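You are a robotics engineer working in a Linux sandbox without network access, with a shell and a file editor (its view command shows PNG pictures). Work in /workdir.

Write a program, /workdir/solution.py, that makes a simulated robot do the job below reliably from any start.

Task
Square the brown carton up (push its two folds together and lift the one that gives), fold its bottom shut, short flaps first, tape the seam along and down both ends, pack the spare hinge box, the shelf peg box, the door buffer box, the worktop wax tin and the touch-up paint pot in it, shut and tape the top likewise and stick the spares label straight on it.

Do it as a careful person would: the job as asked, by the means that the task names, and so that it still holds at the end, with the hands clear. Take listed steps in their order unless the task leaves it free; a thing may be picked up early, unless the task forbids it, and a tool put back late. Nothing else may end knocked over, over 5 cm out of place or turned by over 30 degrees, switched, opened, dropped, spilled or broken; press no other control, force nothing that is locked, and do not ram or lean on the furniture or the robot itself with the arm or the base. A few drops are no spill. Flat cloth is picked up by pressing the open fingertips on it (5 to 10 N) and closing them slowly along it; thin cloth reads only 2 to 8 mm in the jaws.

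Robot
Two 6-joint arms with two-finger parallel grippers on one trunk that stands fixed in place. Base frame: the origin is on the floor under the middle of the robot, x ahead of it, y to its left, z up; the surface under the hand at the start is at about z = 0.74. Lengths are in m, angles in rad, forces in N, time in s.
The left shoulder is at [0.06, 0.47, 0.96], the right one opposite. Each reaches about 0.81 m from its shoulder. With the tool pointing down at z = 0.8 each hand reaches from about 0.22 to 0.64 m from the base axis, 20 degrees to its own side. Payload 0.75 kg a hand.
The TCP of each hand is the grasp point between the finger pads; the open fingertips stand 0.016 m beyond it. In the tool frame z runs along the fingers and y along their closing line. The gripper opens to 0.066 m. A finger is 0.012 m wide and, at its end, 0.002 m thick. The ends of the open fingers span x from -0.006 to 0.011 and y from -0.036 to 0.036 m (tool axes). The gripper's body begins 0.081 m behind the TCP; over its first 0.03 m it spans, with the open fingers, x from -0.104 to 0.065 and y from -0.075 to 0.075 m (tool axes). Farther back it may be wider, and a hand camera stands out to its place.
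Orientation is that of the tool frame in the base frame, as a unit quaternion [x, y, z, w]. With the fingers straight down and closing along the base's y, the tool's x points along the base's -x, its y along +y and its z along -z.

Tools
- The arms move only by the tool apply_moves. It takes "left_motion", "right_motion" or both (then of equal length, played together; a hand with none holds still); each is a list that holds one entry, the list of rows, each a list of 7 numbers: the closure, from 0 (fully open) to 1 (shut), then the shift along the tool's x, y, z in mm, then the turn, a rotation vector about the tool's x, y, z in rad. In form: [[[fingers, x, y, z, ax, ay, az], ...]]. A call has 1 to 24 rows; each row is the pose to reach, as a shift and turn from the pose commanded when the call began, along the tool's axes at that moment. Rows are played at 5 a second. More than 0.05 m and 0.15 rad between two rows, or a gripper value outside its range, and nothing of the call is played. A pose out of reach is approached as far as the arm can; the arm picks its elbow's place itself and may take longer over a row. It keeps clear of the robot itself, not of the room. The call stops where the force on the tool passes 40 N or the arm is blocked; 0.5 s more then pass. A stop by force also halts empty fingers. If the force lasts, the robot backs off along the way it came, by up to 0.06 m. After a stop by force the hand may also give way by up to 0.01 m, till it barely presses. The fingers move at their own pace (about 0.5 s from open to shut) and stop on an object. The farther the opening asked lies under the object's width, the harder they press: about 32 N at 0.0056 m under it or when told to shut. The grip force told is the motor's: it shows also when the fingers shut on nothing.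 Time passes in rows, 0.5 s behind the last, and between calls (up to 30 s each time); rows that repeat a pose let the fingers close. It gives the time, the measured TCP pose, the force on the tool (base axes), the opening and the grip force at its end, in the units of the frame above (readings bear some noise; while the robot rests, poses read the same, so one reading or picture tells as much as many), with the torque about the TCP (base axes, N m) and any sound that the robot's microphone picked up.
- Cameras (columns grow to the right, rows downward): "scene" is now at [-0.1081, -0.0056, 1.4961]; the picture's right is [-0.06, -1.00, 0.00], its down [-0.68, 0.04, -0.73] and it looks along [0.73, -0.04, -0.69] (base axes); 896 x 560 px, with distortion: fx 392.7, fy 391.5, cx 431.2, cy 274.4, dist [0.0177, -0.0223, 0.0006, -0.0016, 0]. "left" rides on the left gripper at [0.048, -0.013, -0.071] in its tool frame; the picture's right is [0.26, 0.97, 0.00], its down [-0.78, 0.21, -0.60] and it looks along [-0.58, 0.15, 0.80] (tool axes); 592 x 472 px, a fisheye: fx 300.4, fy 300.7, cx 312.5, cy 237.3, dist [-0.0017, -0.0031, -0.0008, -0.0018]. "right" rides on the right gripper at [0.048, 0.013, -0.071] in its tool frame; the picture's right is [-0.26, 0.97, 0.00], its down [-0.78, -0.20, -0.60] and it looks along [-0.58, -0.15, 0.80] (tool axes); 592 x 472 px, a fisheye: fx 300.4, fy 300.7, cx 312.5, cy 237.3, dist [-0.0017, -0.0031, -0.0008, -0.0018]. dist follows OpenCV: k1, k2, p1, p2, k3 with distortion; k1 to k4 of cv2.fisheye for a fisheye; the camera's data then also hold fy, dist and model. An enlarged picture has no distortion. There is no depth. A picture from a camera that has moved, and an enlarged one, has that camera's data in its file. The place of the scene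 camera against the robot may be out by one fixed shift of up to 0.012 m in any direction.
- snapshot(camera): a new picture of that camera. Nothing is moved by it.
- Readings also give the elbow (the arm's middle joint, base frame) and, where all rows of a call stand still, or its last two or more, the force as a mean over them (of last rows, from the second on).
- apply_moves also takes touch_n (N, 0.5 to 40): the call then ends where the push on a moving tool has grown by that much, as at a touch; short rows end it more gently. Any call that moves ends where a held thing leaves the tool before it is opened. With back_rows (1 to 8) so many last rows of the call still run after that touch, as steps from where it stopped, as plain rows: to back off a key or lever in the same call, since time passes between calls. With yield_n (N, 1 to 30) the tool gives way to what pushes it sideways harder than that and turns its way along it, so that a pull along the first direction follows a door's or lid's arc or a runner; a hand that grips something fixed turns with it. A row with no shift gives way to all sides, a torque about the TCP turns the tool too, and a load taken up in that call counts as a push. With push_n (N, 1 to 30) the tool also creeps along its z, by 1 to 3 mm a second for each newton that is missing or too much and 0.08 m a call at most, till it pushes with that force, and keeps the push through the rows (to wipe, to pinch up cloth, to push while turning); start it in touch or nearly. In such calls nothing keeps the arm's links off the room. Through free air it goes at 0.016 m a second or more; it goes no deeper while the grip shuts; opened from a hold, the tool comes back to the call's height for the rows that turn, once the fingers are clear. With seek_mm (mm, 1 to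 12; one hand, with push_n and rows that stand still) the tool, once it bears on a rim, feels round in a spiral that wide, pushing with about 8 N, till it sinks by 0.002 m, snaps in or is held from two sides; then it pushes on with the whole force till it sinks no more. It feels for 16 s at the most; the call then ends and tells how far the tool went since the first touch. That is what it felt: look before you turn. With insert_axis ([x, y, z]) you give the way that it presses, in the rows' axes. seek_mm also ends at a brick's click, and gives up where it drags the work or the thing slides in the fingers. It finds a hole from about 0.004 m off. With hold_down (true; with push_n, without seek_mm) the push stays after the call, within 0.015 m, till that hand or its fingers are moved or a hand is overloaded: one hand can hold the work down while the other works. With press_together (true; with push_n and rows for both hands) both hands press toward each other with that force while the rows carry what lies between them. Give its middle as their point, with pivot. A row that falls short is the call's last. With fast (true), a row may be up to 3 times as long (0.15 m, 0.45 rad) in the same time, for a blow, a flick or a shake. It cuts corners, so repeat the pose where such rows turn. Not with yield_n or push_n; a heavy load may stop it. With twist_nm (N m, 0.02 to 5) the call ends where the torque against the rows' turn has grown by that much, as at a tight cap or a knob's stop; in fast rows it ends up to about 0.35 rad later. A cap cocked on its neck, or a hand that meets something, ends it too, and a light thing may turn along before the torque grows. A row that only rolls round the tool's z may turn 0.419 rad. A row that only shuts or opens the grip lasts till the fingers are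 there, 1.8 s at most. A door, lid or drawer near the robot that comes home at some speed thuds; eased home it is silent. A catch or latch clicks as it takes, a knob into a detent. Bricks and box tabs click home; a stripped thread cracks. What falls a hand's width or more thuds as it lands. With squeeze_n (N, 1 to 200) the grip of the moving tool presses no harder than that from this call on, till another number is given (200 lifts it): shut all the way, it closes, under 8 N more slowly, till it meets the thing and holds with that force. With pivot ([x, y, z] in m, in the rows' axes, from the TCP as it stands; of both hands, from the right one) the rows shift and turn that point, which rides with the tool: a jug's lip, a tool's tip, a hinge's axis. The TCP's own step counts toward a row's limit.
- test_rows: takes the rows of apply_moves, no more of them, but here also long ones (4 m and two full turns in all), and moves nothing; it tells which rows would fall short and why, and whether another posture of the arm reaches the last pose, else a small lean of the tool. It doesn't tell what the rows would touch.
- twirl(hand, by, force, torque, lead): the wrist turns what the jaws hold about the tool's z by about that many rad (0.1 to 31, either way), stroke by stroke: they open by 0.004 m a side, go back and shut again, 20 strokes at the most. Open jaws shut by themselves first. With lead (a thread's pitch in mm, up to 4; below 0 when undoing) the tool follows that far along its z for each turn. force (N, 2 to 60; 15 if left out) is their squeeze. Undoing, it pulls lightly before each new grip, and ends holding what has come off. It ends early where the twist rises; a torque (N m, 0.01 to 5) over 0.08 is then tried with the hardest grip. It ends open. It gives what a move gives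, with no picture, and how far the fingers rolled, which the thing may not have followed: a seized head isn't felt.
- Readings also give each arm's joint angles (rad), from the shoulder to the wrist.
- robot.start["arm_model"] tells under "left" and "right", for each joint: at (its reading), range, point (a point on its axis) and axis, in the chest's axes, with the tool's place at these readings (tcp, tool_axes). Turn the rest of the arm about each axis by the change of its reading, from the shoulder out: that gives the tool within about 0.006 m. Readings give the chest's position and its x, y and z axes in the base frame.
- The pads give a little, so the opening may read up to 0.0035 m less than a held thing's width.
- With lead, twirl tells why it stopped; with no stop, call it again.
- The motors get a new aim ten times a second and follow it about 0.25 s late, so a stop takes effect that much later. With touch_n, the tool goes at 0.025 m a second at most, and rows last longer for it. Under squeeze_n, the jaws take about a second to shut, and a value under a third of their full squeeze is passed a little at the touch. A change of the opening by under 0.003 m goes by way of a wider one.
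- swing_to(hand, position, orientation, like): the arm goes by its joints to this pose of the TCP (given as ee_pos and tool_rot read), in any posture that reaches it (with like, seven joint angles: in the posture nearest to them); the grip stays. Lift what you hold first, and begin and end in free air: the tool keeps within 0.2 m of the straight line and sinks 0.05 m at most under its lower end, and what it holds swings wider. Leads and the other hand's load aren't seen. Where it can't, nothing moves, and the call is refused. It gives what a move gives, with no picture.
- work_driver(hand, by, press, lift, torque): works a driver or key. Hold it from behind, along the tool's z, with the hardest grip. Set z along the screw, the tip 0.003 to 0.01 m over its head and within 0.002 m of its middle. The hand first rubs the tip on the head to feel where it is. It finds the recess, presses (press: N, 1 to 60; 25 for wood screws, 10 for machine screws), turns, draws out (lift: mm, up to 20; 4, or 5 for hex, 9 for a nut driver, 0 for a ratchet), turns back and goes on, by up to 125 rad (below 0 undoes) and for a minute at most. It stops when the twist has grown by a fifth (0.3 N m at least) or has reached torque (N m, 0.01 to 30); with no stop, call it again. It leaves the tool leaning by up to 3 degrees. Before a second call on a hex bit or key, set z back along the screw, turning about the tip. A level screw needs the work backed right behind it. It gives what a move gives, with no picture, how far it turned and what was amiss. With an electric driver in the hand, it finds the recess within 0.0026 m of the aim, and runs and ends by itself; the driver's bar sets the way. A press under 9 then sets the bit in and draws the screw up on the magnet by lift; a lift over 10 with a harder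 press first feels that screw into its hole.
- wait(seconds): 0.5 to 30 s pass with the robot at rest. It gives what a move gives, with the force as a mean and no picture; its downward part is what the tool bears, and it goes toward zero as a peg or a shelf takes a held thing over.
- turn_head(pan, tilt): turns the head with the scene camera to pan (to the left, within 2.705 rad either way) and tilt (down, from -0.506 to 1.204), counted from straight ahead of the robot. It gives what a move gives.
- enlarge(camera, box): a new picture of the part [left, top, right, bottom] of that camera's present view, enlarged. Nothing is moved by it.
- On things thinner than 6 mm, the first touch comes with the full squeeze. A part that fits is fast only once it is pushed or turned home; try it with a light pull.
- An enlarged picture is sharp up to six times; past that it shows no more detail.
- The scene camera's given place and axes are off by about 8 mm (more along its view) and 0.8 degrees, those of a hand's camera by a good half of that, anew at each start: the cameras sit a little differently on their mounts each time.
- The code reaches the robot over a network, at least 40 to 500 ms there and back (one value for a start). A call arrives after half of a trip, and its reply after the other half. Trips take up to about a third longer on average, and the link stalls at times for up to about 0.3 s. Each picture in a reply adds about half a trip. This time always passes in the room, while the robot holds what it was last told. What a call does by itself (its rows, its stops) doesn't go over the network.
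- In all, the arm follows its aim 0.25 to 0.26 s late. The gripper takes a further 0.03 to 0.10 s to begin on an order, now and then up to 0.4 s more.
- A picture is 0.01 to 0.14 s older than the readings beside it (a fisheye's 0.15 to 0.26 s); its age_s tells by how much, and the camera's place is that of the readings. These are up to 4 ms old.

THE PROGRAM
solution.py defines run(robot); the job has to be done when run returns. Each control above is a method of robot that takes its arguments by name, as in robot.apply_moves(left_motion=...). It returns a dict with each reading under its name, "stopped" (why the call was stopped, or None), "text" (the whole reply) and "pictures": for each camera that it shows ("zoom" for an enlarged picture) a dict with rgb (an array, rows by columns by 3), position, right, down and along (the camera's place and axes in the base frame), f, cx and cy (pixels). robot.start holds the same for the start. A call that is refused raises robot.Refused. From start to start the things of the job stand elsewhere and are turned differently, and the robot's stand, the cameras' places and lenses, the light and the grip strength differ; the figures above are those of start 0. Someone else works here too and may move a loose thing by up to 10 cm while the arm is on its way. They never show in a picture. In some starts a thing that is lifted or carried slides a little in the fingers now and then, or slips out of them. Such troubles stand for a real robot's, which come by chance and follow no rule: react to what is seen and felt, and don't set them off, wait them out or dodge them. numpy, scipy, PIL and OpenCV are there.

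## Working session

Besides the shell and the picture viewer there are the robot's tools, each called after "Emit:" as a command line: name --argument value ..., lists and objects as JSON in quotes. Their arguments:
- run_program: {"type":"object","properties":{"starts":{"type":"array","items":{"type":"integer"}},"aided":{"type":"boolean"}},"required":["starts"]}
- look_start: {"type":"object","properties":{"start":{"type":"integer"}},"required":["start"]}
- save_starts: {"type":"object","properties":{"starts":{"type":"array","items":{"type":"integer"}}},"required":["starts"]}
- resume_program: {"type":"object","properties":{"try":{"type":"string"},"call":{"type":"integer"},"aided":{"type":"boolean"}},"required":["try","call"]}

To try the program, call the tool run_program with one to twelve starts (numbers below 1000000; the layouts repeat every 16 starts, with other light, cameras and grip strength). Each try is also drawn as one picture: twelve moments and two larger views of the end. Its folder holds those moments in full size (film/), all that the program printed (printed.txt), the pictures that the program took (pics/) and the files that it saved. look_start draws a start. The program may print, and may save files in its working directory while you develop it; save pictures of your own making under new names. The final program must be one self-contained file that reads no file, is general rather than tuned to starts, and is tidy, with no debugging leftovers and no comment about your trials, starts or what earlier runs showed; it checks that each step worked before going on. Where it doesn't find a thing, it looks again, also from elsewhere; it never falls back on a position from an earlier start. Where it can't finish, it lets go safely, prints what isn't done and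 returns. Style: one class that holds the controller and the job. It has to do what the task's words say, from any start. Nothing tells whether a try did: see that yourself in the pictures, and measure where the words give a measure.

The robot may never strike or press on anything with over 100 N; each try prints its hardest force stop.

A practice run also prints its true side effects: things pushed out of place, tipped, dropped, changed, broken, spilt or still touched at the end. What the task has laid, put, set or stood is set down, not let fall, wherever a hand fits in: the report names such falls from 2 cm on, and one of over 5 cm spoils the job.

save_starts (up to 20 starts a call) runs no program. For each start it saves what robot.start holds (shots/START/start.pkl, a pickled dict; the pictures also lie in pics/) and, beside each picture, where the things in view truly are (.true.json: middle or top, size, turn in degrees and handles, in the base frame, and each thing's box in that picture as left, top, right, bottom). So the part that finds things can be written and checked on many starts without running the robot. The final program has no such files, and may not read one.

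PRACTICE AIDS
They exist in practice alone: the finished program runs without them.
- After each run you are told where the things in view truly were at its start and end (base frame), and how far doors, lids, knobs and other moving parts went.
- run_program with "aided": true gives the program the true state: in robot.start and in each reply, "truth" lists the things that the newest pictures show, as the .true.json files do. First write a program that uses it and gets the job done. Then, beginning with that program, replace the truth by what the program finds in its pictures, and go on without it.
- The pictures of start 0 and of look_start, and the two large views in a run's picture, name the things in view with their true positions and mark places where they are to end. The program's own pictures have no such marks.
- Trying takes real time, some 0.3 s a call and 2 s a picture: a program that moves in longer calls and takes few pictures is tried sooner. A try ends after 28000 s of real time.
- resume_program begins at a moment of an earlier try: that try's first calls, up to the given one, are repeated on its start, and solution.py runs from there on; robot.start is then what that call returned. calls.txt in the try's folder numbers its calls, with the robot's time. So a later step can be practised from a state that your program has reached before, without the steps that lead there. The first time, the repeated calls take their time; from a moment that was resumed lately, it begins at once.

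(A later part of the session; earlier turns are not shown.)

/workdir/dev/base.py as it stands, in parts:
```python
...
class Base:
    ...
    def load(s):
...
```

View /workdir/tmp/m.png

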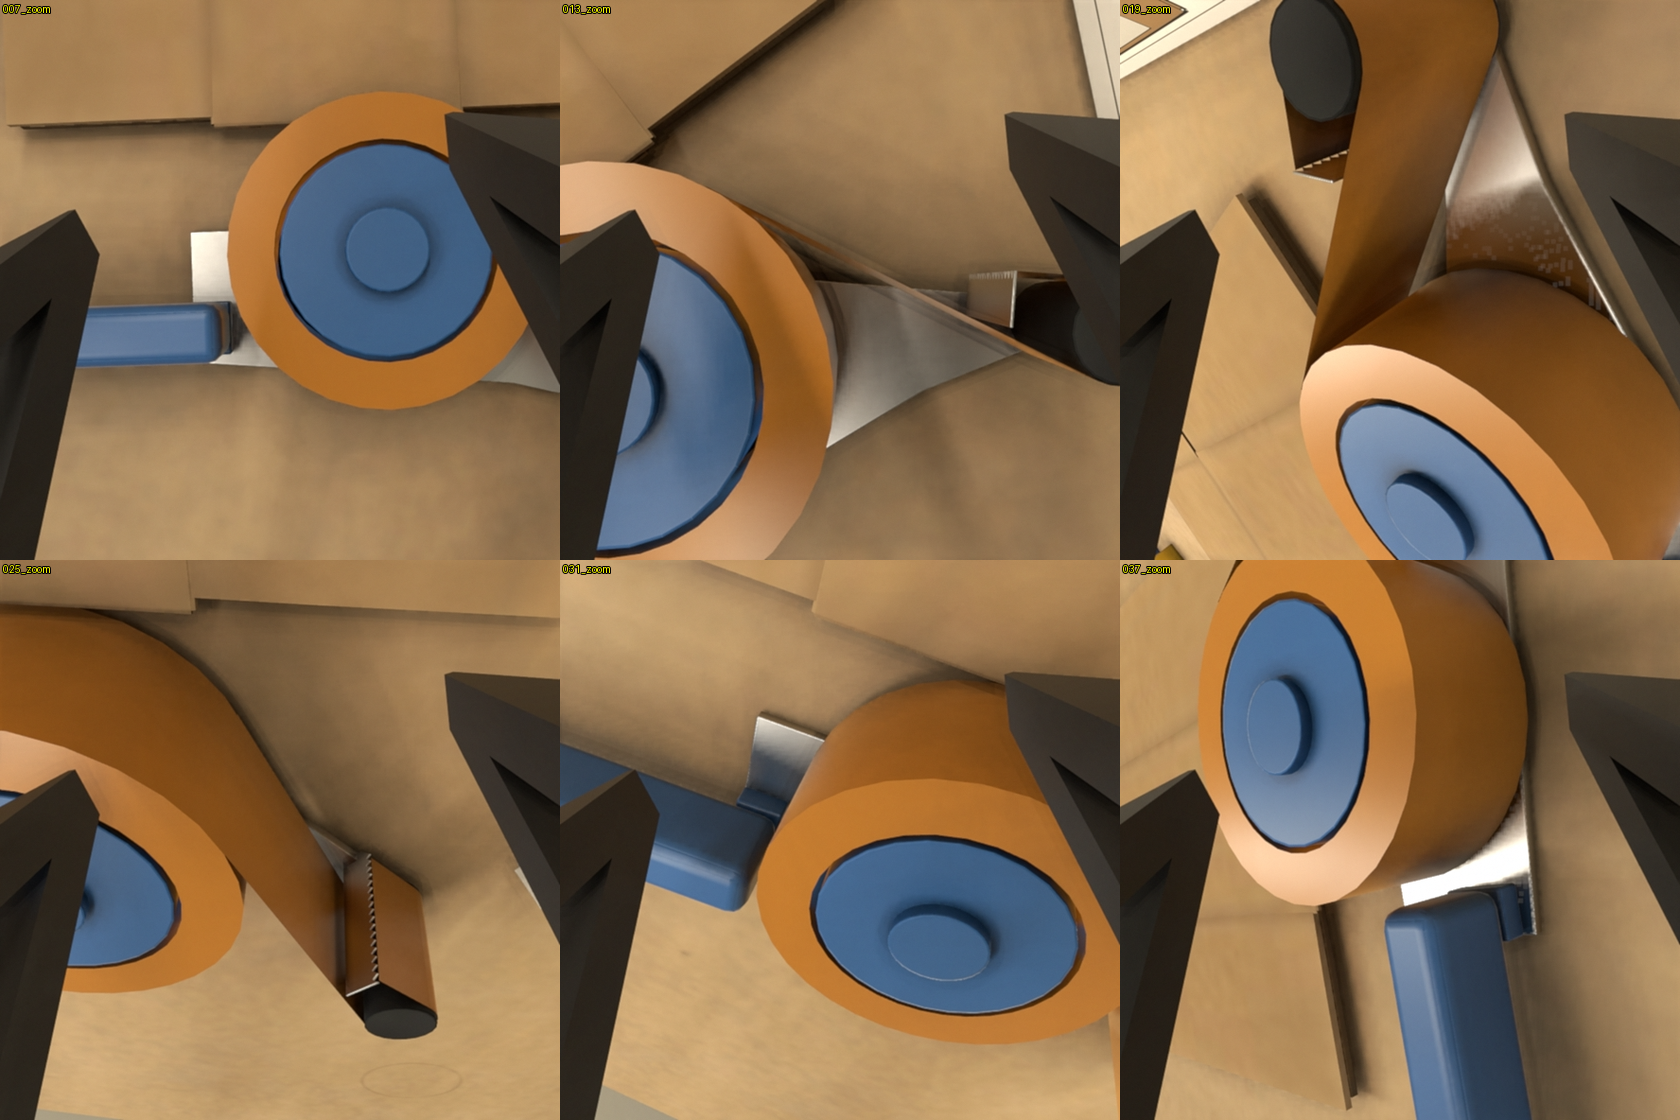

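```bash
cd /workdir; ls; ls dev; cat dev/base.py dev/ctl.py
```

```text
dev
pics
runs
shots
solution.py
start0
tmp
__pycache__
base.py
ctl.py
dry.py
kin.py
lag.py
lag2.py
layouts.py
mont.py
p
rect.py
import numpy as np, os, sys, time, pickle, glob, json
from scipy.spatial.transform import Rotation as Rot
import cv2
from kin import *
np.set_printoptions(precision=4, suppress=True, linewidth=160)
def unit(v): v=np.asarray(v,float); return v/np.linalg.norm(v)
def pose(p,R):
    T=np.eye(4); T[:3,:3]=R; T[:3,3]=p; return T
def frame(p,z,y=None,x=None):
    z=unit(z)
    if y is not None:
        y=np.asarray(y,float); y=unit(y-z*(y@z)); x=np.cross(y,z)
    else:
        x=np.asarray(x,float); x=unit(x-z*(x@z)); y=np.cross(z,x)
    return pose(p,np.column_stack([x,y,z]))
def shift(T,d):
    T=T.copy(); T[:3,3]+=d; return T
def along(T,d):
    return shift(T,T[:3,:3]@np.asarray(d,float))
def turned(T,axis,ang,about=None):
    R=Rot.from_rotvec(unit(axis)*ang).as_matrix(); c=T[:3,3] if about is None else np.asarray(about)
    return pose(c+R@(T[:3,3]-c),R@T[:3,:3])
def between(A,B,t):
    rv=Rot.from_matrix(B[:3,:3]@A[:3,:3].T).as_rotvec()
    return pose(A[:3,3]*(1-t)+B[:3,3]*t,Rot.from_rotvec(rv*t).as_matrix()@A[:3,:3])
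def apart(A,B):
    return np.linalg.norm(A[:3,3]-B[:3,3]), Rot.from_matrix(B[:3,:3]@A[:3,:3].T).magnitude()
def down(p,yaw=0.): return pose(p,Rz(yaw)@np.diag([-1.,1,-1]))
D=np.radians
HANDS=('left','right')
class Base:
    def __init__(s,robot):
        s.robot=robot; s.r=robot.start; s.n=0; s.t0=time.time()
        s.st={}
        s.cmd={h:s.at(h) for h in HANDS}; s.grip={h:0. for h in HANDS}
        if s.r.get('clock',0)>0 or 'left_ee_pos' not in s.r: s.load()
    def key(s): return np.array([s.r['clock']*0.01,*s.r['left_ee_pos'],*s.r['right_ee_pos'],s.r['left_finger_gap'],s.r['right_finger_gap']])
    def load(s):
        k=s.key(); best=(1e9,None,None)
        for f in sorted(glob.glob('/workdir/runs/*/state.pkl'),key=os.path.getmtime)[-60:]:
            with open(f,'rb') as fh:
                while True:
                    try: kk,v=pickle.load(fh)
                    except Exception: break
                    if not isinstance(kk,str) and np.abs(kk-k).sum()<=best[0]: best=(np.abs(kk-k).sum(),v,f)
        if best[0]<0.03: s.cmd,s.grip,s.st=pickle.loads(best[1])
        print('state',best[2],round(best[0],4))
    def save(s):
        with open('state.pkl','ab') as f: pickle.dump((s.key(),pickle.dumps((s.cmd,s.grip,s.st))),f)
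    def call(s,name,**kw):
        s.save()
        r=getattr(s.robot,name)(**kw); s.n+=1
        if 'left_ee_pos' in r: s.r=r
        return r
    def at(s,h): return pose(s.r[h+'_ee_pos'],Rot.from_quat(s.r[h+'_tool_rot']).as_matrix())
    def q(s,h): return q6(h,s.r[h+'_joint angles'])
    def force(s,h): return np.array(s.r[h+'_ft_force'])
    def gap(s,h): return s.r[h+'_finger_gap']
    def show(s,tag='',hands=HANDS):
        o=f'[{s.n} t={s.r["clock"]}] {tag}'
        for h in hands:
            e=s.at(h)[:3,3]-s.cmd[h][:3,3]
            o+=f' | {h[0]} {s.at(h)[:3,3].round(3)} err {(e*1000).round(0)} {np.degrees(apart(s.at(h),s.cmd[h])[1]):.1f}d F{s.force(h)} gap {s.gap(h)}'
        if s.r.get('stopped'): o+=' STOP '+str(s.r['stopped'])[:(30 if 'as much as was asked' in s.r['stopped'] else 300)]
        for l in s.r['text'].split('\n'):
            if not l.startswith(('stopped in','clock','left_','right_','chest','head pan','left joints','right joints')): o+=' // '+l
        print(o)
    def swing(s,h,T,like=None):
        if like is None:
            sol=[q for q in ik(h,T) if margin(q)>0]
            if sol: like=min(sol,key=lambda q:np.abs(q-s.q(h)).sum())
        kw={} if like is None else {'like':[float(v) for v in q7(h,like)]}
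        s.call('swing_to',hand=h,position=T[:3,3].tolist(),orientation=Rot.from_matrix(T[:3,:3]).as_quat().tolist(),**kw)
        s.cmd[h]=T.copy(); s.save()
    def go(s,left=None,right=None,step=0.04,turn=0.14,gl=None,gr=None,hold=0,**kw):
        """left/right: a pose or list of poses (equal length when both)"""
        P={h:([p] if isinstance(p,np.ndarray) else list(p)) for h,p in zip(HANDS,(left,right)) if p is not None}
        for h,g in zip(HANDS,(gl,gr)):
            if g is not None:
                s.grip[h]=g
                if h not in P: P[h]=[s.cmd[h]]
        n=max(len(p) for p in P.values())
        for h in P: P[h]=P[h]+[P[h][-1]]*(n-len(P[h]))
        rows={h:[] for h in P}; last={h:s.cmd[h] for h in P}
        for i in range(n):
            k=1
            for h in P:
                d,a=apart(last[h],P[h][i]); k=max(k,int(np.ceil(d/step-1e-6)),int(np.ceil(a/turn-1e-6)))
            for h in P:
                rows[h]+=[between(last[h],P[h][i],(j+1)/k) for j in range(k)]; last[h]=P[h][i]
        for h in P: rows[h]+=[rows[h][-1]]*hold
        N=len(next(iter(rows.values())))
        for a in range(0,N,24):
            args={}
            for h in P:
                inv=np.linalg.inv(s.cmd[h]); L=[]
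                for T in rows[h][a:a+24]:
                    d=inv@T; L.append([float(s.grip[h]),*(d[:3,3]*1000).tolist(),*Rot.from_matrix(d[:3,:3]).as_rotvec().tolist()])
                args[h+'_motion']=[L]
            err={h:s.at(h)[:3,3]-s.cmd[h][:3,3] for h in P}
            r=s.call('apply_moves',**args,**kw)
            if r['stopped']:
                import re
                m=re.search(r'row (\d+)',r['stopped']); k=int(m.group(1))-1 if m else 0
                for h in P:
                    path=[s.cmd[h]]+rows[h][a:a+24]; M=s.at(h)
                    c=[between(path[i],path[i+1],t) for i in range(max(0,k-2),min(k+1,len(path)-1)) for t in np.linspace(0,1,21)]
                    if 'on the row' in r['stopped'] and c: s.cmd[h]=min(c,key=lambda T:np.dot(apart(T,M),[1,.02]))
                    else: s.cmd[h]=M
                s.save(); return False
            for h in P: s.cmd[h]=rows[h][a:a+24][-1]
            s.save()
        return True
    def mv(s,h,T,g=None,**kw):
        return s.go(**{h:T,'g'+h[0]:g},**kw)
    def snap(s,cam='scene',tag=''):
        r=s.call('snapshot',camera=cam); s.truth={t['name']:t for t in r.get('truth',[])} if isinstance(r.get('truth'),list) else r.get('truth')
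        return r['pictures'][cam]
    def zoom(s,cam,box):
        r=s.call('enlarge',camera=cam,box=[int(b) for b in box]); s.truth={t['name']:t for t in r.get('truth',[])} if isinstance(r.get('truth'),list) else r.get('truth')
        return r['pictures']['zoom']
def project(pic,P):
    P=np.atleast_2d(P)-pic['position']; c=np.stack([P@pic['right'],P@pic['down'],P@pic['along']],-1)
    m=pic.get('model'); fy=pic.get('fy',pic['f'])
    if m=='fisheye':
        r=np.hypot(c[...,0],c[...,1])+1e-12; th=np.arctan2(r,c[...,2]); k=pic['dist']
        td=th*(1+k[0]*th**2+k[1]*th**4+k[2]*th**6+k[3]*th**8); x=c[...,0]*td/r; y=c[...,1]*td/r
    else:
        x=c[...,0]/c[...,2]; y=c[...,1]/c[...,2]
        if m=='radial':
            k1,k2,p1,p2,k3=pic['dist']; r2=x*x+y*y; f=1+k1*r2+k2*r2**2+k3*r2**3
            x,y=x*f+2*p1*x*y+p2*(r2+2*x*x),y*f+p1*(r2+2*y*y)+2*p2*x*y
    return np.stack([x*pic['f']+pic['cx'],y*fy+pic['cy']],-1)
def rays(pic,uv):
    uv=np.atleast_2d(np.asarray(uv,float)); m=pic.get('model'); fy=pic.get('fy',pic['f'])
    x=(uv[:,0]-pic['cx'])/pic['f']; y=(uv[:,1]-pic['cy'])/fy
    if m=='fisheye':
        td=np.hypot(x,y)+1e-12; th=td.copy(); k=pic['dist']
        for _ in range(8): th=td/(1+k[0]*th**2+k[1]*th**4+k[2]*th**6+k[3]*th**8)
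        c=np.stack([x/td*np.sin(th),y/td*np.sin(th),np.cos(th)],-1)
    else:
        if m=='radial':
            u=cv2.undistortPoints(np.stack([x,y],-1)[:,None],np.eye(3),np.array(pic['dist'],float))[:,0]; x,y=u[:,0],u[:,1]
        c=np.stack([x,y,np.ones_like(x)],-1)
    d=c@np.array([pic['right'],pic['down'],pic['along']]); return d/np.linalg.norm(d,axis=1,keepdims=True)
def onplane(pic,uv,z):
    d=rays(pic,uv); p=np.array(pic['position']); return p+d*((z-p[2])/d[:,2])[:,None]
def loadpic(f):
    f=f[:-4] if f.endswith('.png') else f
    p=json.load(open(f+'.json')); p={k:(np.array(v) if isinstance(v,list) else v) for k,v in p.items()}
    p['rgb']=cv2.imread(f+'.png')[...,::-1].copy(); return p
def tsum(s):
    T=s.truth or {}; g=lambda n:T.get("brown carton "+n,{}).get("now"); c=T.get("brown carton"); w=g("left wall") or g("right wall") or (g("back wall") and round(180-g("back wall"),1))
    f=lambda e:" ".join(k[0].upper()+str(g(k+" "+e+" flap")) for k in ("left","right","front","back") if g(k+" "+e+" flap") is not None)
    print("   T wall",w,"| bot",f("bottom"),"| top",f("top"),"|","" if not c else (c["centre"],c["yaw"],c["tilt"]))
def tsum0(s):
    T=s.truth or {}; o=[]
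    for n,t in T.items():
        if 'moves' in t: o.append(n.replace('brown carton ','').replace(' flap','')+':%g'%t['now'])
    c=T.get('brown carton')
    print('   truth',' '.join(o), '' if not c else (c['centre'],c['yaw'],c['tilt']), 'inside',T.get('brown carton inside',{}).get('top'))
def lookat(s,P,half=0.3,cam='scene'):
    pic=s.st.get('scenepic')
    if pic is None:
        pic={k:v for k,v in s.snap('scene').items() if k!='rgb'}; s.st['scenepic']=pic
    uv=project(pic,P)[0]; w=half*pic['f']/np.linalg.norm(np.array(P)-pic['position']); h=w*560/896
    z=s.zoom('scene',[max(uv[0]-w,0),max(uv[1]-h,0),min(uv[0]+w,896),min(uv[1]+h,560)]); tsum(s); return z
Base.look=lookat
from base import *
import re
Z=np.array([0,0,1.])
FRIC=np.array([0.0050,0.0098,0.0088,0.0036,0.0032,0.006])
def sag(h,q):
    T,e,w=fk(h,q,True); r=lambda p:np.hypot(*(p-SH[h])[:2]); p=T[:3,3]
    up=r(e)*np.sign(np.sin(q[1]+A1)); rad=np.array([np.cos(q[0]),np.sin(q[0]),0]); tip=(p-w)
    R=Rz(q[0])@Ry(q[1]+q[2]-np.pi/2); a3=R[:,0]; a4=R@Rx(q[3])[:,1]
    return np.array([0,0.0195*r(w)+0.022*up+0.0136*((p-SH[h])@rad),0.021*(r(w)-up)+0.008*((p-e)@rad),-0.044*np.cross(a3,tip)[2],-0.025*np.cross(a4,tip)[2],0])
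class Ctl(Base):
    def __init__(s,robot,resume=None):
        s.robot=robot; s.r=robot.start; s.n=0; s.st={}; s.truth={}
        if resume and s.r['clock']>0:
            s.n=resume[1]; f=glob.glob(f'/workdir/runs/{resume[0]}*/state.pkl')[0]; st={}
            with open(f,'rb') as fh:
                while True:
                    try: k,v=pickle.load(fh); st[k]=v
                    except Exception: break
            for k in sorted(st):
                if k<s.n:
                    with open('state.pkl','ab') as g: pickle.dump((k,st[k]),g)
            s.__dict__.update(pickle.loads(st[max(k for k in st if k<=s.n)]))
        else:
            s.aim={h:s.at(h) for h in HANDS}; s.qa={h:s.q(h) for h in HANDS}; s.lead={h:np.zeros(6) for h in HANDS}
            s.cmd={h:fk(h,s.q(h)-sag(h,s.q(h))) for h in HANDS}; s.grip={h:0. for h in HANDS}
            s.settruth(s.r)
    def settruth(s,r):
        if isinstance(r.get('truth'),list): s.truth={t['name']:t for t in r['truth']}
    def save(s):
        with open('state.pkl','ab') as f: pickle.dump((s.n,pickle.dumps({k:v for k,v in s.__dict__.items() if k not in('robot','r','n')})),f)
    def call(s,name,**kw):
        s.save(); s.n+=1
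        r=getattr(s.robot,name)(**kw)
        if 'left_ee_pos' in r: s.r=r
        return r
    def solve(s,h,T,near):
        q=min(ik(h,T),key=lambda q:np.abs(q-near).sum(),default=None)
        if q is None: raise RuntimeError(f'{h} cannot reach {T[:3,3]} z {T[:3,2]}')
        if margin(q)<0: print('WARN limit',h,q)
        return q
    def swing(s,h,T,like=None):
        sol=[q for q in ik(h,T) if margin(q)>0]
        if not sol: raise RuntimeError(f'{h} cannot swing to {T[:3,3]} {ik(h,T)}')
        q=min(sol,key=lambda q:np.abs(q-(s.q(h) if like is None else like)).sum()); C=fk(h,q-sag(h,q))
        s.call('swing_to',hand=h,position=C[:3,3].tolist(),orientation=Rot.from_matrix(C[:3,:3]).as_quat().tolist(),like=[float(v) for v in q7(h,q)])
        s.cmd[h]=C; s.aim[h]=T.copy(); s.qa[h]=q; s.lead[h]=np.zeros(6); s.save()
    def show(s,tag='',hands=HANDS):
        o=f'[{s.n}] {tag}'
        for h in hands:
            e=s.at(h)[:3,3]-s.aim[h][:3,3]
            o+=f' | {h[0]} {s.at(h)[:3,3].round(3)} e{(e*1000).round(1)} {np.degrees(apart(s.at(h),s.aim[h])[1]):.1f}d F{s.force(h).round(0)} g{s.gap(h)*1000:.1f}'
        if s.r.get('stopped'): o+=' STOP '+str(s.r['stopped'])[:(30 if 'as much as was asked' in s.r['stopped'] else 200)]
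        for l in s.r['text'].split('\n'):
            if not l.startswith(('stopped in','clock','left_','right_','chest','head pan','left joints','right joints','stops so')) and 'f, cx and cy' not in l: o+=' // '+l
        print(o)
    def go(s,left=None,right=None,step=0.03,turn=0.11,gl=None,gr=None,hold=0,**kw):
        P={h:([p] if isinstance(p,np.ndarray) else list(p)) for h,p in zip(HANDS,(left,right)) if p is not None}
        for h,g in zip(HANDS,(gl,gr)):
            if g is not None:
                s.grip[h]=g
                if h not in P: P[h]=[s.aim[h]]
        n=max(len(p) for p in P.values())
        for h in P: P[h]=P[h]+[P[h][-1]]*(n-len(P[h]))
        rows={h:[] for h in P}; last={h:s.aim[h] for h in P}
        for i in range(n):
            k=1
            for h in P:
                d,a=apart(last[h],P[h][i]); k=max(k,int(np.ceil(d/step-1e-6)),int(np.ceil(a/turn-1e-6)))
            for h in P:
                rows[h]+=[between(last[h],P[h][i],(j+1)/k) for j in range(k)]; last[h]=P[h][i]
        for h in P: rows[h]+=[rows[h][-1]]*hold
        plan={}
        for h in P:
            q,lead=s.qa[h],s.lead[h]; plan[h]=[]
            for T in rows[h]:
                q2=s.solve(h,T,q); lead=np.clip(lead+(q2-q)*4,-FRIC,FRIC); q=q2
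                if np.abs(q2-s.qa[h] if not plan[h] else q2-plan[h][-1][1]).max()>0.6: print('WARN jump',h,q2)
                plan[h].append((T,q,lead,fk(h,q+lead-sag(h,q))))
        N=len(next(iter(rows.values())))
        for a in range(0,N,24):
            args={}
            for h in P:
                inv=np.linalg.inv(s.cmd[h]); L=[]
                for p in plan[h][a:a+24]:
                    d=inv@p[3]; L.append([float(s.grip[h]),*(d[:3,3]*1000).tolist(),*Rot.from_matrix(d[:3,:3]).as_rotvec().tolist()])
                args[h+'_motion']=[L]
            r=s.call('apply_moves',**args,**kw)
            if r['stopped']:
                for h in P: s.aim[h]=s.at(h); s.qa[h]=s.q(h); s.lead[h]=np.zeros(6); s.cmd[h]=s.at(h)
                s.show('stopped'); s.save(); return False
            for h in P: s.aim[h],s.qa[h],s.lead[h],s.cmd[h]=plan[h][a:a+24][-1]
            s.save()
        return True
    def by(s,h,d,**kw): return s.mv(h,shift(s.aim[h],d),**kw)
    def land(s,h,depth=0.012,lift=0.001):
        """sink past the surface, come back to rest just over it"""
        T=s.aim[h]; s.by(h,-depth*Z,step=0.005); z=s.at(h)[2,3]; s.show('land',[h])
        T=T.copy(); T[2,3]=z+lift; s.mv(h,T,step=0.005); return z
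def tip(p,z,y,off=0): T=frame(p,z,y=y); return along(T,[0,off,-0.016])
def carton(s):
    t=s.truth['brown carton']; yaw=D(t['yaw']); a=np.array([np.cos(yaw),np.sin(yaw),0]); return np.array([*t['centre'][:2],0.74]),a,np.array([-a[1],a[0],0])
```

```bash
cd /workdir; cat dev/kin.py dev/dry.py dev/mont.py dev/p; cat solution.py; ls -d runs/* tries/* 2>/dev/null | tail -40
```

```text
import numpy as np
from scipy.spatial.transform import Rotation as Rot
SH={'left':np.array([0.06,0.47,0.96]),'right':np.array([0.06,-0.47,0.96])}
LO=np.array([-3.05433,-1.81514,0.03491,-3.05433,-1.8326,-3.05433]); HI=np.array([3.05433,1.22173,3.10669,3.05433,2.19911,3.05433])
L1=np.hypot(.3,.06); A1=np.arctan2(.06,.3); L2=.3; L3=.2
def Rx(a): c,s=np.cos(a),np.sin(a); return np.array([[1,0,0],[0,c,-s],[0,s,c]])
def Ry(a): c,s=np.cos(a),np.sin(a); return np.array([[c,0,s],[0,1,0],[-s,0,c]])
def Rz(a): c,s=np.cos(a),np.sin(a); return np.array([[c,-s,0],[s,c,0],[0,0,1]])
TOOL=Ry(np.pi/2)
def q6(hand,j):
    q=np.array([j[0],j[1],j[3],j[4],j[5],j[6]],float)
    if hand=='left': q[[0,3,5]]*=-1
    return q
def q7(hand,q):
    q=np.array(q,float)
    if hand=='left': q[[0,3,5]]*=-1
    return [q[0],q[1],0.,q[2],q[3],q[4],q[5]]
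def fk(hand,q,pts=False):
    R=Rz(q[0])@Ry(q[1]); e=SH[hand]+R@[.06,0,.3]
    R=R@Ry(q[2]-np.pi/2); w=e+R@[.3,0,0]
    R=R@Rx(q[3])@Ry(q[4])@Rx(q[5]); T=np.eye(4); T[:3,:3]=R@TOOL; T[:3,3]=w+R@[L3,0,0]
    return (T,e,w) if pts else T
def ik(hand,T):
    """both wrist solutions (elbow up)"""
    w=T[:3,3]-L3*T[:3,2]-SH[hand]; r=np.hypot(w[0],w[1]); d=np.linalg.norm(w)
    if d>L1+L2-1e-4 or d<0.05: return []
    q0=np.arctan2(w[1],w[0]); up=np.arctan2(r,w[2])-np.arccos((L1*L1+d*d-L2*L2)/(2*L1*d))
    q1=up-A1; q2=np.pi-np.arccos((L1*L1+L2*L2-d*d)/(2*L1*L2))+A1
    M=(Rz(q0)@Ry(q1+q2-np.pi/2)).T@T[:3,:3]@TOOL.T
    out=[]
    for s in (1,-1):
        b=s*np.arccos(np.clip(M[0,0],-1,1))
        out.append(np.array([q0,q1,q2,np.arctan2(s*M[1,0],-s*M[2,0]),b,np.arctan2(s*M[0,1],s*M[0,2])]))
    return out
def margin(q): return min((q-LO).min(),(HI-q).min())
if __name__=='__main__':
    import pickle
    for s in range(4):
        d=pickle.load(open(f'/workdir/shots/{s}/start.pkl','rb'))
        for h in SH:
            q=q6(h,d[h+'_joint angles']); T=fk(h,q)
            print(np.round(T[:3,3]-d[h+'_ee_pos'],4), np.round((Rot.from_matrix(T[:3,:3])*Rot.from_quat(d[h+'_tool_rot']).inv()).as_rotvec(),3), np.round(ik(h,T)[0]-q,4))
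"""kinematic mock: python3 dev/dry.py START [run call]"""
import sys,runpy,io,contextlib; sys.path.insert(0,'/workdir/dev')
from ctl import *
import ctl
from layouts import truth
class Refused(Exception): pass
class Mock:
    Refused=Refused
    def __init__(s,n,resume):
        s.start=pickle.load(open(f'/workdir/shots/{n%16}/start.pkl','rb')); s.tr=list(truth(n%16).values()); s.start['truth']=s.tr; s.r=dict(s.start); s.ctl=None; s.pics=s.start['pictures']
        if resume: s.start['clock']=1
    def reply(s,**kw):
        s.r=dict(s.r,stopped=None,text='',truth=list(s.ctl.truth.values()),**kw); return s.r
    def put(s,h,T):
        q=min(ik(h,T),key=lambda q:np.abs(q-s.ctl.qa[h]).sum(),default=s.ctl.qa[h]); q=q+sag(h,q); T=fk(h,q)
        s.r=dict(s.r); s.r[h+'_ee_pos']=T[:3,3].tolist(); s.r[h+'_tool_rot']=Rot.from_matrix(T[:3,:3]).as_quat().tolist(); s.r[h+'_joint angles']=q7(h,q)
    def swing_to(s,hand,position,orientation,like=None):
        s.put(hand,pose(position,Rot.from_quat(orientation).as_matrix())); return s.reply()
    def apply_moves(s,**kw):
        for h in HANDS:
            if h+'_motion' in kw:
                P=np.eye(4)
                for r in kw[h+'_motion'][0]:
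                    T=pose(np.array(r[1:4])/1000,Rot.from_rotvec(r[4:]).as_matrix()); d,a=apart(P,T); P=T
                    if d>0.05 or a>0.15: print('ROW TOO LONG',h,d,a)
                s.put(h,s.ctl.cmd[h]@T)
        return s.reply()
    def snapshot(s,camera): return s.reply(pictures={camera:s.pics[camera]})
    def enlarge(s,camera,box): return s.reply(pictures={'zoom':s.pics[camera]})
    def wait(s,**kw): return s.reply()
    def turn_head(s,**kw): return s.reply()
os.makedirs('/workdir/tmp/dry',exist_ok=True); os.chdir('/workdir/tmp/dry'); open('state.pkl','wb').close()
m=Mock(int(sys.argv[1]),len(sys.argv)>2); init=Ctl.__init__
def hook(s,robot,*a,**k):
    m.ctl=s; init(s,robot,*a,**k)
    if len(sys.argv)>2:
        for h in HANDS: m.put(h,s.cmd[h])
        s.r=m.r
Ctl.__init__=hook
o=io.StringIO()
try:
    with contextlib.redirect_stdout(o): runpy.run_path('/workdir/solution.py')['run'](m)
    print('dry ok',m.ctl.n)
except Exception:
    import traceback; print(o.getvalue()[-300:]); print(traceback.format_exc()[-900:])
w=[l for l in o.getvalue().split('\n') if l.startswith(('WARN','ROW'))]; print('\n'.join(w[:8]))
import sys,glob,re
from PIL import Image, ImageDraw
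# mont.py run pattern(s) [cols] [width]
run=sorted(glob.glob(f'/workdir/runs/{sys.argv[1]}*'))[-1] if sys.argv[1]!='last' else sorted(glob.glob('/workdir/runs/*'),key=lambda d:int(d.split('/')[-1].split('_')[0]))[-1]
sel=sys.argv[2]; cols=int(sys.argv[3]) if len(sys.argv)>3 else 3; w=int(sys.argv[4]) if len(sys.argv)>4 else 560
fs=sorted(glob.glob(run+'/pics/*.png'),key=lambda f:int(f.split('/')[-1].split('_')[0]))
if sel=='film': fs=sorted(glob.glob(run+'/film/*.png'))
elif sel=='all': fs=[f for f in fs if not f.split('/')[-1].startswith('000')]
elif sel in('zoom','scene','left','right'): fs=[f for f in fs if sel in f.split('/')[-1] and not f.split('/')[-1].startswith('000')]
elif sel.startswith('-'): fs=fs[int(sel):]
else:
    want=set()
    for a in sel.split(','):
        if '-' in a: x,y=a.split('-'); want|=set(range(int(x),int(y)+1))
        else: want.add(int(a))
    fs=[f for f in fs if int(f.split('/')[-1].split('_')[0]) in want]
ims=[Image.open(f).convert('RGB') for f in fs]; ims=[i.resize((w,int(i.height*w/i.width)),Image.LANCZOS) for i in ims]
h=max(i.height for i in ims); W=Image.new('RGB',(w*min(cols,len(ims)),h*((len(ims)+cols-1)//cols)))
for k,(i,f) in enumerate(zip(ims,fs)):
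    ImageDraw.Draw(i).text((3,3),f.split('/')[-1][:-4],fill=(255,255,0),stroke_width=1,stroke_fill=(0,0,0)); W.paste(i,((k%cols)*w,(k//cols)*h))
W.save('/workdir/tmp/m.png'); print(run,len(ims),W.size)
#!/bin/bash
d=$(ls -d /workdir/runs/* | sort -V | tail -${2:-1} | head -1); echo $d; head -n ${1:-200} $d/printed.txt | cut -c1-${3:-260}
import sys; sys.path.insert(0,'/workdir/dev')
from ctl import *
def run(robot):
    s=Ctl(robot,('025',74)); s.look([0.5,-0.2,0.8]); C,a,b=carton(s)
    s.by('left',0.043*Z,step=0.005); s.look(C+0.08*a+0.05*Z); s.by('left',-0.05*b,step=0.005); s.look(C+0.08*a+0.05*Z)
    s.call('wait',seconds=30); s.look(C+0.08*a+0.05*Z)
runs/002_start0
runs/003_start0
runs/004_start3
runs/005_start3
runs/006_start3
runs/007_start3
runs/008_start13
runs/009_start13
runs/010_start13
runs/011_start13
runs/012_start13
runs/013_start13
runs/014_start13
runs/015_start13
runs/016_start13
runs/017_start13
runs/018_start13
runs/019_start13
runs/020_start13
runs/021_start13
runs/022_start13
runs/023_start13
runs/024_start13
runs/025_start13
runs/026_start13
```

View /workdir/start0/pics/000_scene.png

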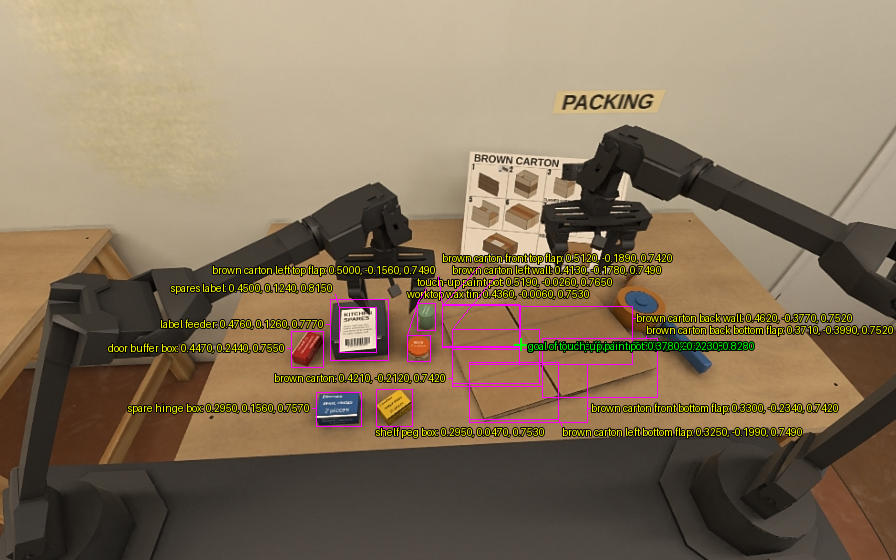

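```bash
cd /workdir; python3 - <<'E'
import json
t=json.load(open('shots/0/pics/000_scene.true.json'))
print(type(t))
for k in (t if isinstance(t,list) else t.items()): print(json.dumps(k)[:420])
E
ls runs/003_start0 runs/003_start0/pics; cat runs/003_start0/printed.txt | cut -c1-600 | head -30
```

```text
<class 'dict'>
["time_s", 0.0]
["things", [{"name": "brown carton", "centre": [0.421, -0.212, 0.742], "size": [0.24, 0.101, 0.004], "yaw": -76.0, "tilt": 0, "foot_top_z": [0.74, 0.743], "box": [452, 349, 542, 386]}, {"name": "spare hinge box", "centre": [0.295, 0.156, 0.757], "size": [0.078, 0.05, 0.034], "yaw": -90.0, "tilt": 0, "foot_top_z": [0.74, 0.774], "box": [316, 392, 361, 426]}, {"name": "brown carton inside", "top": [0.378, -0.223, 0.828
runs/003_start0:
calls.txt
film
film.png
pics
printed.txt
solution.py
state.pkl

runs/003_start0/pics:
000_left.json
000_left.png
000_right.json
000_right.png
000_scene.json
000_scene.png
006_right.json
006_right.png
007_zoom.json
007_zoom.png
012_right.json
012_right.png
013_zoom.json
013_zoom.png
018_right.json
018_right.png
019_zoom.json
019_zoom.png
024_right.json
024_right.png
025_zoom.json
025_zoom.png
030_right.json
030_right.png
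031_zoom.json
031_zoom.png
036_right.json
036_right.png
037_zoom.json
037_zoom.png
<class 'list'>
[[-0.4162  0.8995 -0.1331  0.4808]
 [ 0.7     0.4104  0.5845 -0.5614]
 [ 0.5803  0.1501 -0.8004  0.9024]
 [ 0.      0.      0.      1.    ]]
[4 t=7.5]  | l [0.352 0.499 1.094] err [ 2. -1. -6.] 1.0d F[ 1.7 -0.4  1. ] gap 0.0662 | r [ 0.482 -0.561  0.901] err [ 1.  1. -2.] 0.7d F[ 1.1 -0.2  0. ] gap 0.0657
{'name': 'blue tape gun', 'centre': [0.482, -0.564, 0.769], 'size': [0.307, 0.125, 0.058], 'yaw': 14.0, 'tilt': 0, 'foot_top_z': [0.74, 0.798], 'handles': [[0.396, -0.603, 0.769]]}
[[ 0.0518  0.9741  0.2202  0.5795]
 [ 0.8127 -0.1692  0.5575 -0.537 ]
 [ 0.5803  0.1501 -0.8004  0.8424]
 [ 0.      0.      0.      1.    ]]
[9 t=13.4]  | l [0.351 0.499 1.094] err [ 1. -1. -6.] 1.2d F[1.7 0.  0.3] gap 0.0662 | r [ 0.577 -0.539  0.837] err [-3. -2. -5.] 0.9d F[ 0.2 -0.7  0.4] gap 0.0657
{'name': 'blue tape gun', 'centre': [0.482, -0.564, 0.769], 'size': [0.307, 0.125, 0.058], 'yaw': 14.0, 'tilt': 0, 'foot_top_z': [0.74, 0.798], 'handles': [[0.396, -0.603, 0.769]]}
[[ 0.9046 -0.1594  0.3952  0.5972]
 [-0.3626 -0.7753  0.5171 -0.6017]
 [ 0.224  -0.6111 -0.7592  0.8223]
 [ 0.      0.      0.      1.    ]]
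[14 t=19.9]  | l [0.351 0.499 1.094] err [ 1. -1. -6.] 1.2d F[1.4 0.2 1.1] gap 0.0662 | r [ 0.595 -0.599  0.819] err [-3.  3. -3.] 0.9d F[1.6 0.1 1.3] gap 0.0657
{'name': 'blue tape gun', 'centre': [0.482, -0.564, 0.769], 'size': [0.307, 0.125, 0.058], 'yaw': 14.0, 'tilt': 0, 'foot_top_z': [0.74, 0.798], 'handles': [[0.396, -0.603, 0.769]]}
[[-0.5164  0.8562  0.0169  0.5624]
 [ 0.8319  0.5062 -0.2273 -0.4763]
 [-0.2032 -0.1033 -0.9737  0.821 ]
 [ 0.      0.      0.      1.    ]]
[19 t=26.3]  | l [0.35  0.499 1.094] err [ 1. -1. -6.] 1.2d F[0.8 0.  0.5] gap 0.0662 | r [ 0.56  -0.477  0.816] err [-2. -1. -5.] 0.9d F[0.8 0.3 1.6] gap 0.0657
{'name': 'blue tape gun', 'centre': [0.482, -0.564, 0.769], 'size': [0.307, 0.125, 0.058], 'yaw': 14.0, 'tilt': 0, 'foot_top_z': [0.74, 0.798], 'handles': [[0.396, -0.603, 0.769]]}
[[-0.6986  0.6969 -0.1621  0.4635]
 [ 0.7143  0.6662 -0.2144 -0.496 ]
 [-0.0414 -0.2656 -0.9632  0.8361]
 [ 0.      0.      0.      1.    ]]
[24 t=32.2]  | l [0.35  0.499 1.094] err [ 0. -1. -6.] 1.2d F[ 0.2 -0.4  0.3] gap 0.0662 | r [ 0.463 -0.495  0.833] err [-1.  1. -3.] 0.7d F[ 0.3 -0.2  0. ] gap 0.0657
```

```bash
cd /workdir; python3 - <<'E'
import json
t=json.load(open('shots/0/pics/000_scene.true.json'))
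for k in t['things']:
    k.pop('box',None); print(json.dumps(k)[:520])
E
python3 dev/mont.py 003 zoom 3 600
```

```text
{"name": "brown carton", "centre": [0.421, -0.212, 0.742], "size": [0.24, 0.101, 0.004], "yaw": -76.0, "tilt": 0, "foot_top_z": [0.74, 0.743]}
{"name": "spare hinge box", "centre": [0.295, 0.156, 0.757], "size": [0.078, 0.05, 0.034], "yaw": -90.0, "tilt": 0, "foot_top_z": [0.74, 0.774]}
{"name": "brown carton inside", "top": [0.378, -0.223, 0.828], "size": [0.228, 0.158], "yaw": -76.0}
{"name": "shelf peg box", "centre": [0.295, 0.047, 0.753], "size": [0.058, 0.04, 0.026], "yaw": -54.0, "tilt": 0, "foot_top_z": [0.74, 0.766]}
{"name": "door buffer box", "centre": [0.447, 0.244, 0.755], "size": [0.07, 0.036, 0.03], "yaw": 159.0, "tilt": 0, "foot_top_z": [0.74, 0.77]}
{"name": "worktop wax tin", "centre": [0.436, -0.006, 0.753], "size": [0.052, 0.052, 0.027], "yaw": -93.0, "tilt": 0, "foot_top_z": [0.74, 0.767]}
{"name": "touch-up paint pot", "centre": [0.519, -0.026, 0.765], "size": [0.042, 0.042, 0.05], "yaw": 159.0, "tilt": 0, "foot_top_z": [0.74, 0.79]}
{"name": "spares label", "centre": [0.45, 0.124, 0.815], "size": [0.076, 0.114, 0.0], "yaw": -86.0, "tilt": 0, "foot_top_z": [0.814, 0.816]}
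{"name": "label feeder", "centre": [0.476, 0.126, 0.777], "size": [0.12, 0.118, 0.075], "yaw": -86.0, "tilt": 0, "foot_top_z": [0.74, 0.815]}
{"name": "brown carton left bottom flap", "centre": [0.325, -0.199, 0.749], "handles": [[0.298, -0.234, 0.75]], "moves": "turns", "axis": [0.24, -0.97, 0.03], "pivot": [0.367, -0.189, 0.749], "now": 0.0, "shut_open": [90.0, 0.0]}
{"name": "brown carton front bottom flap", "centre": [0.33, -0.234, 0.742], "handles": [[0.287, -0.205, 0.742]], "moves": "turns", "axis": [-0.24, 0.97, 0.0], "pivot": [0.372, -0.224, 0.742], "now": 0.0, "shut_open": [90.0, 0.0]}
{"name": "brown carton left wall", "centre": [0.413, -0.178, 0.749], "moves": "turns", "axis": [-0.97, -0.24, 0.0], "pivot": [0.433, -0.26, 0.75], "now": 2.0, "shut_open": [90.0, 0.0]}
{"name": "brown carton back bottom flap", "centre": [0.371, -0.399, 0.752], "handles": [[0.347, -0.446, 0.752]], "moves": "turns", "axis": [0.24, -0.97, 0.0], "pivot": [0.413, -0.389, 0.752], "now": 0.0, "shut_open": [90.0, 0.0]}
{"name": "brown carton back wall", "centre": [0.462, -0.377, 0.752], "moves": "turns", "axis": [-0.97, -0.24, 0.0], "pivot": [0.491, -0.493, 0.75], "now": 178.0, "shut_open": [90.0, 0.0]}
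{"name": "brown carton left top flap", "centre": [0.5, -0.156, 0.749], "handles": [[0.534, -0.148, 0.749]], "moves": "turns", "axis": [-0.24, 0.97, -0.03], "pivot": [0.458, -0.167, 0.749], "now": 0.0, "shut_open": [90.0, 0.0]}
{"name": "brown carton front top flap", "centre": [0.512, -0.189, 0.742], "handles": [[0.546, -0.181, 0.742]], "moves": "turns", "axis": [0.24, -0.97, 0.0], "pivot": [0.47, -0.2, 0.742], "now": 0.0, "shut_open": [90.0, 0.0]}
/workdir/runs/003_start0 6 (1800, 1200)
```

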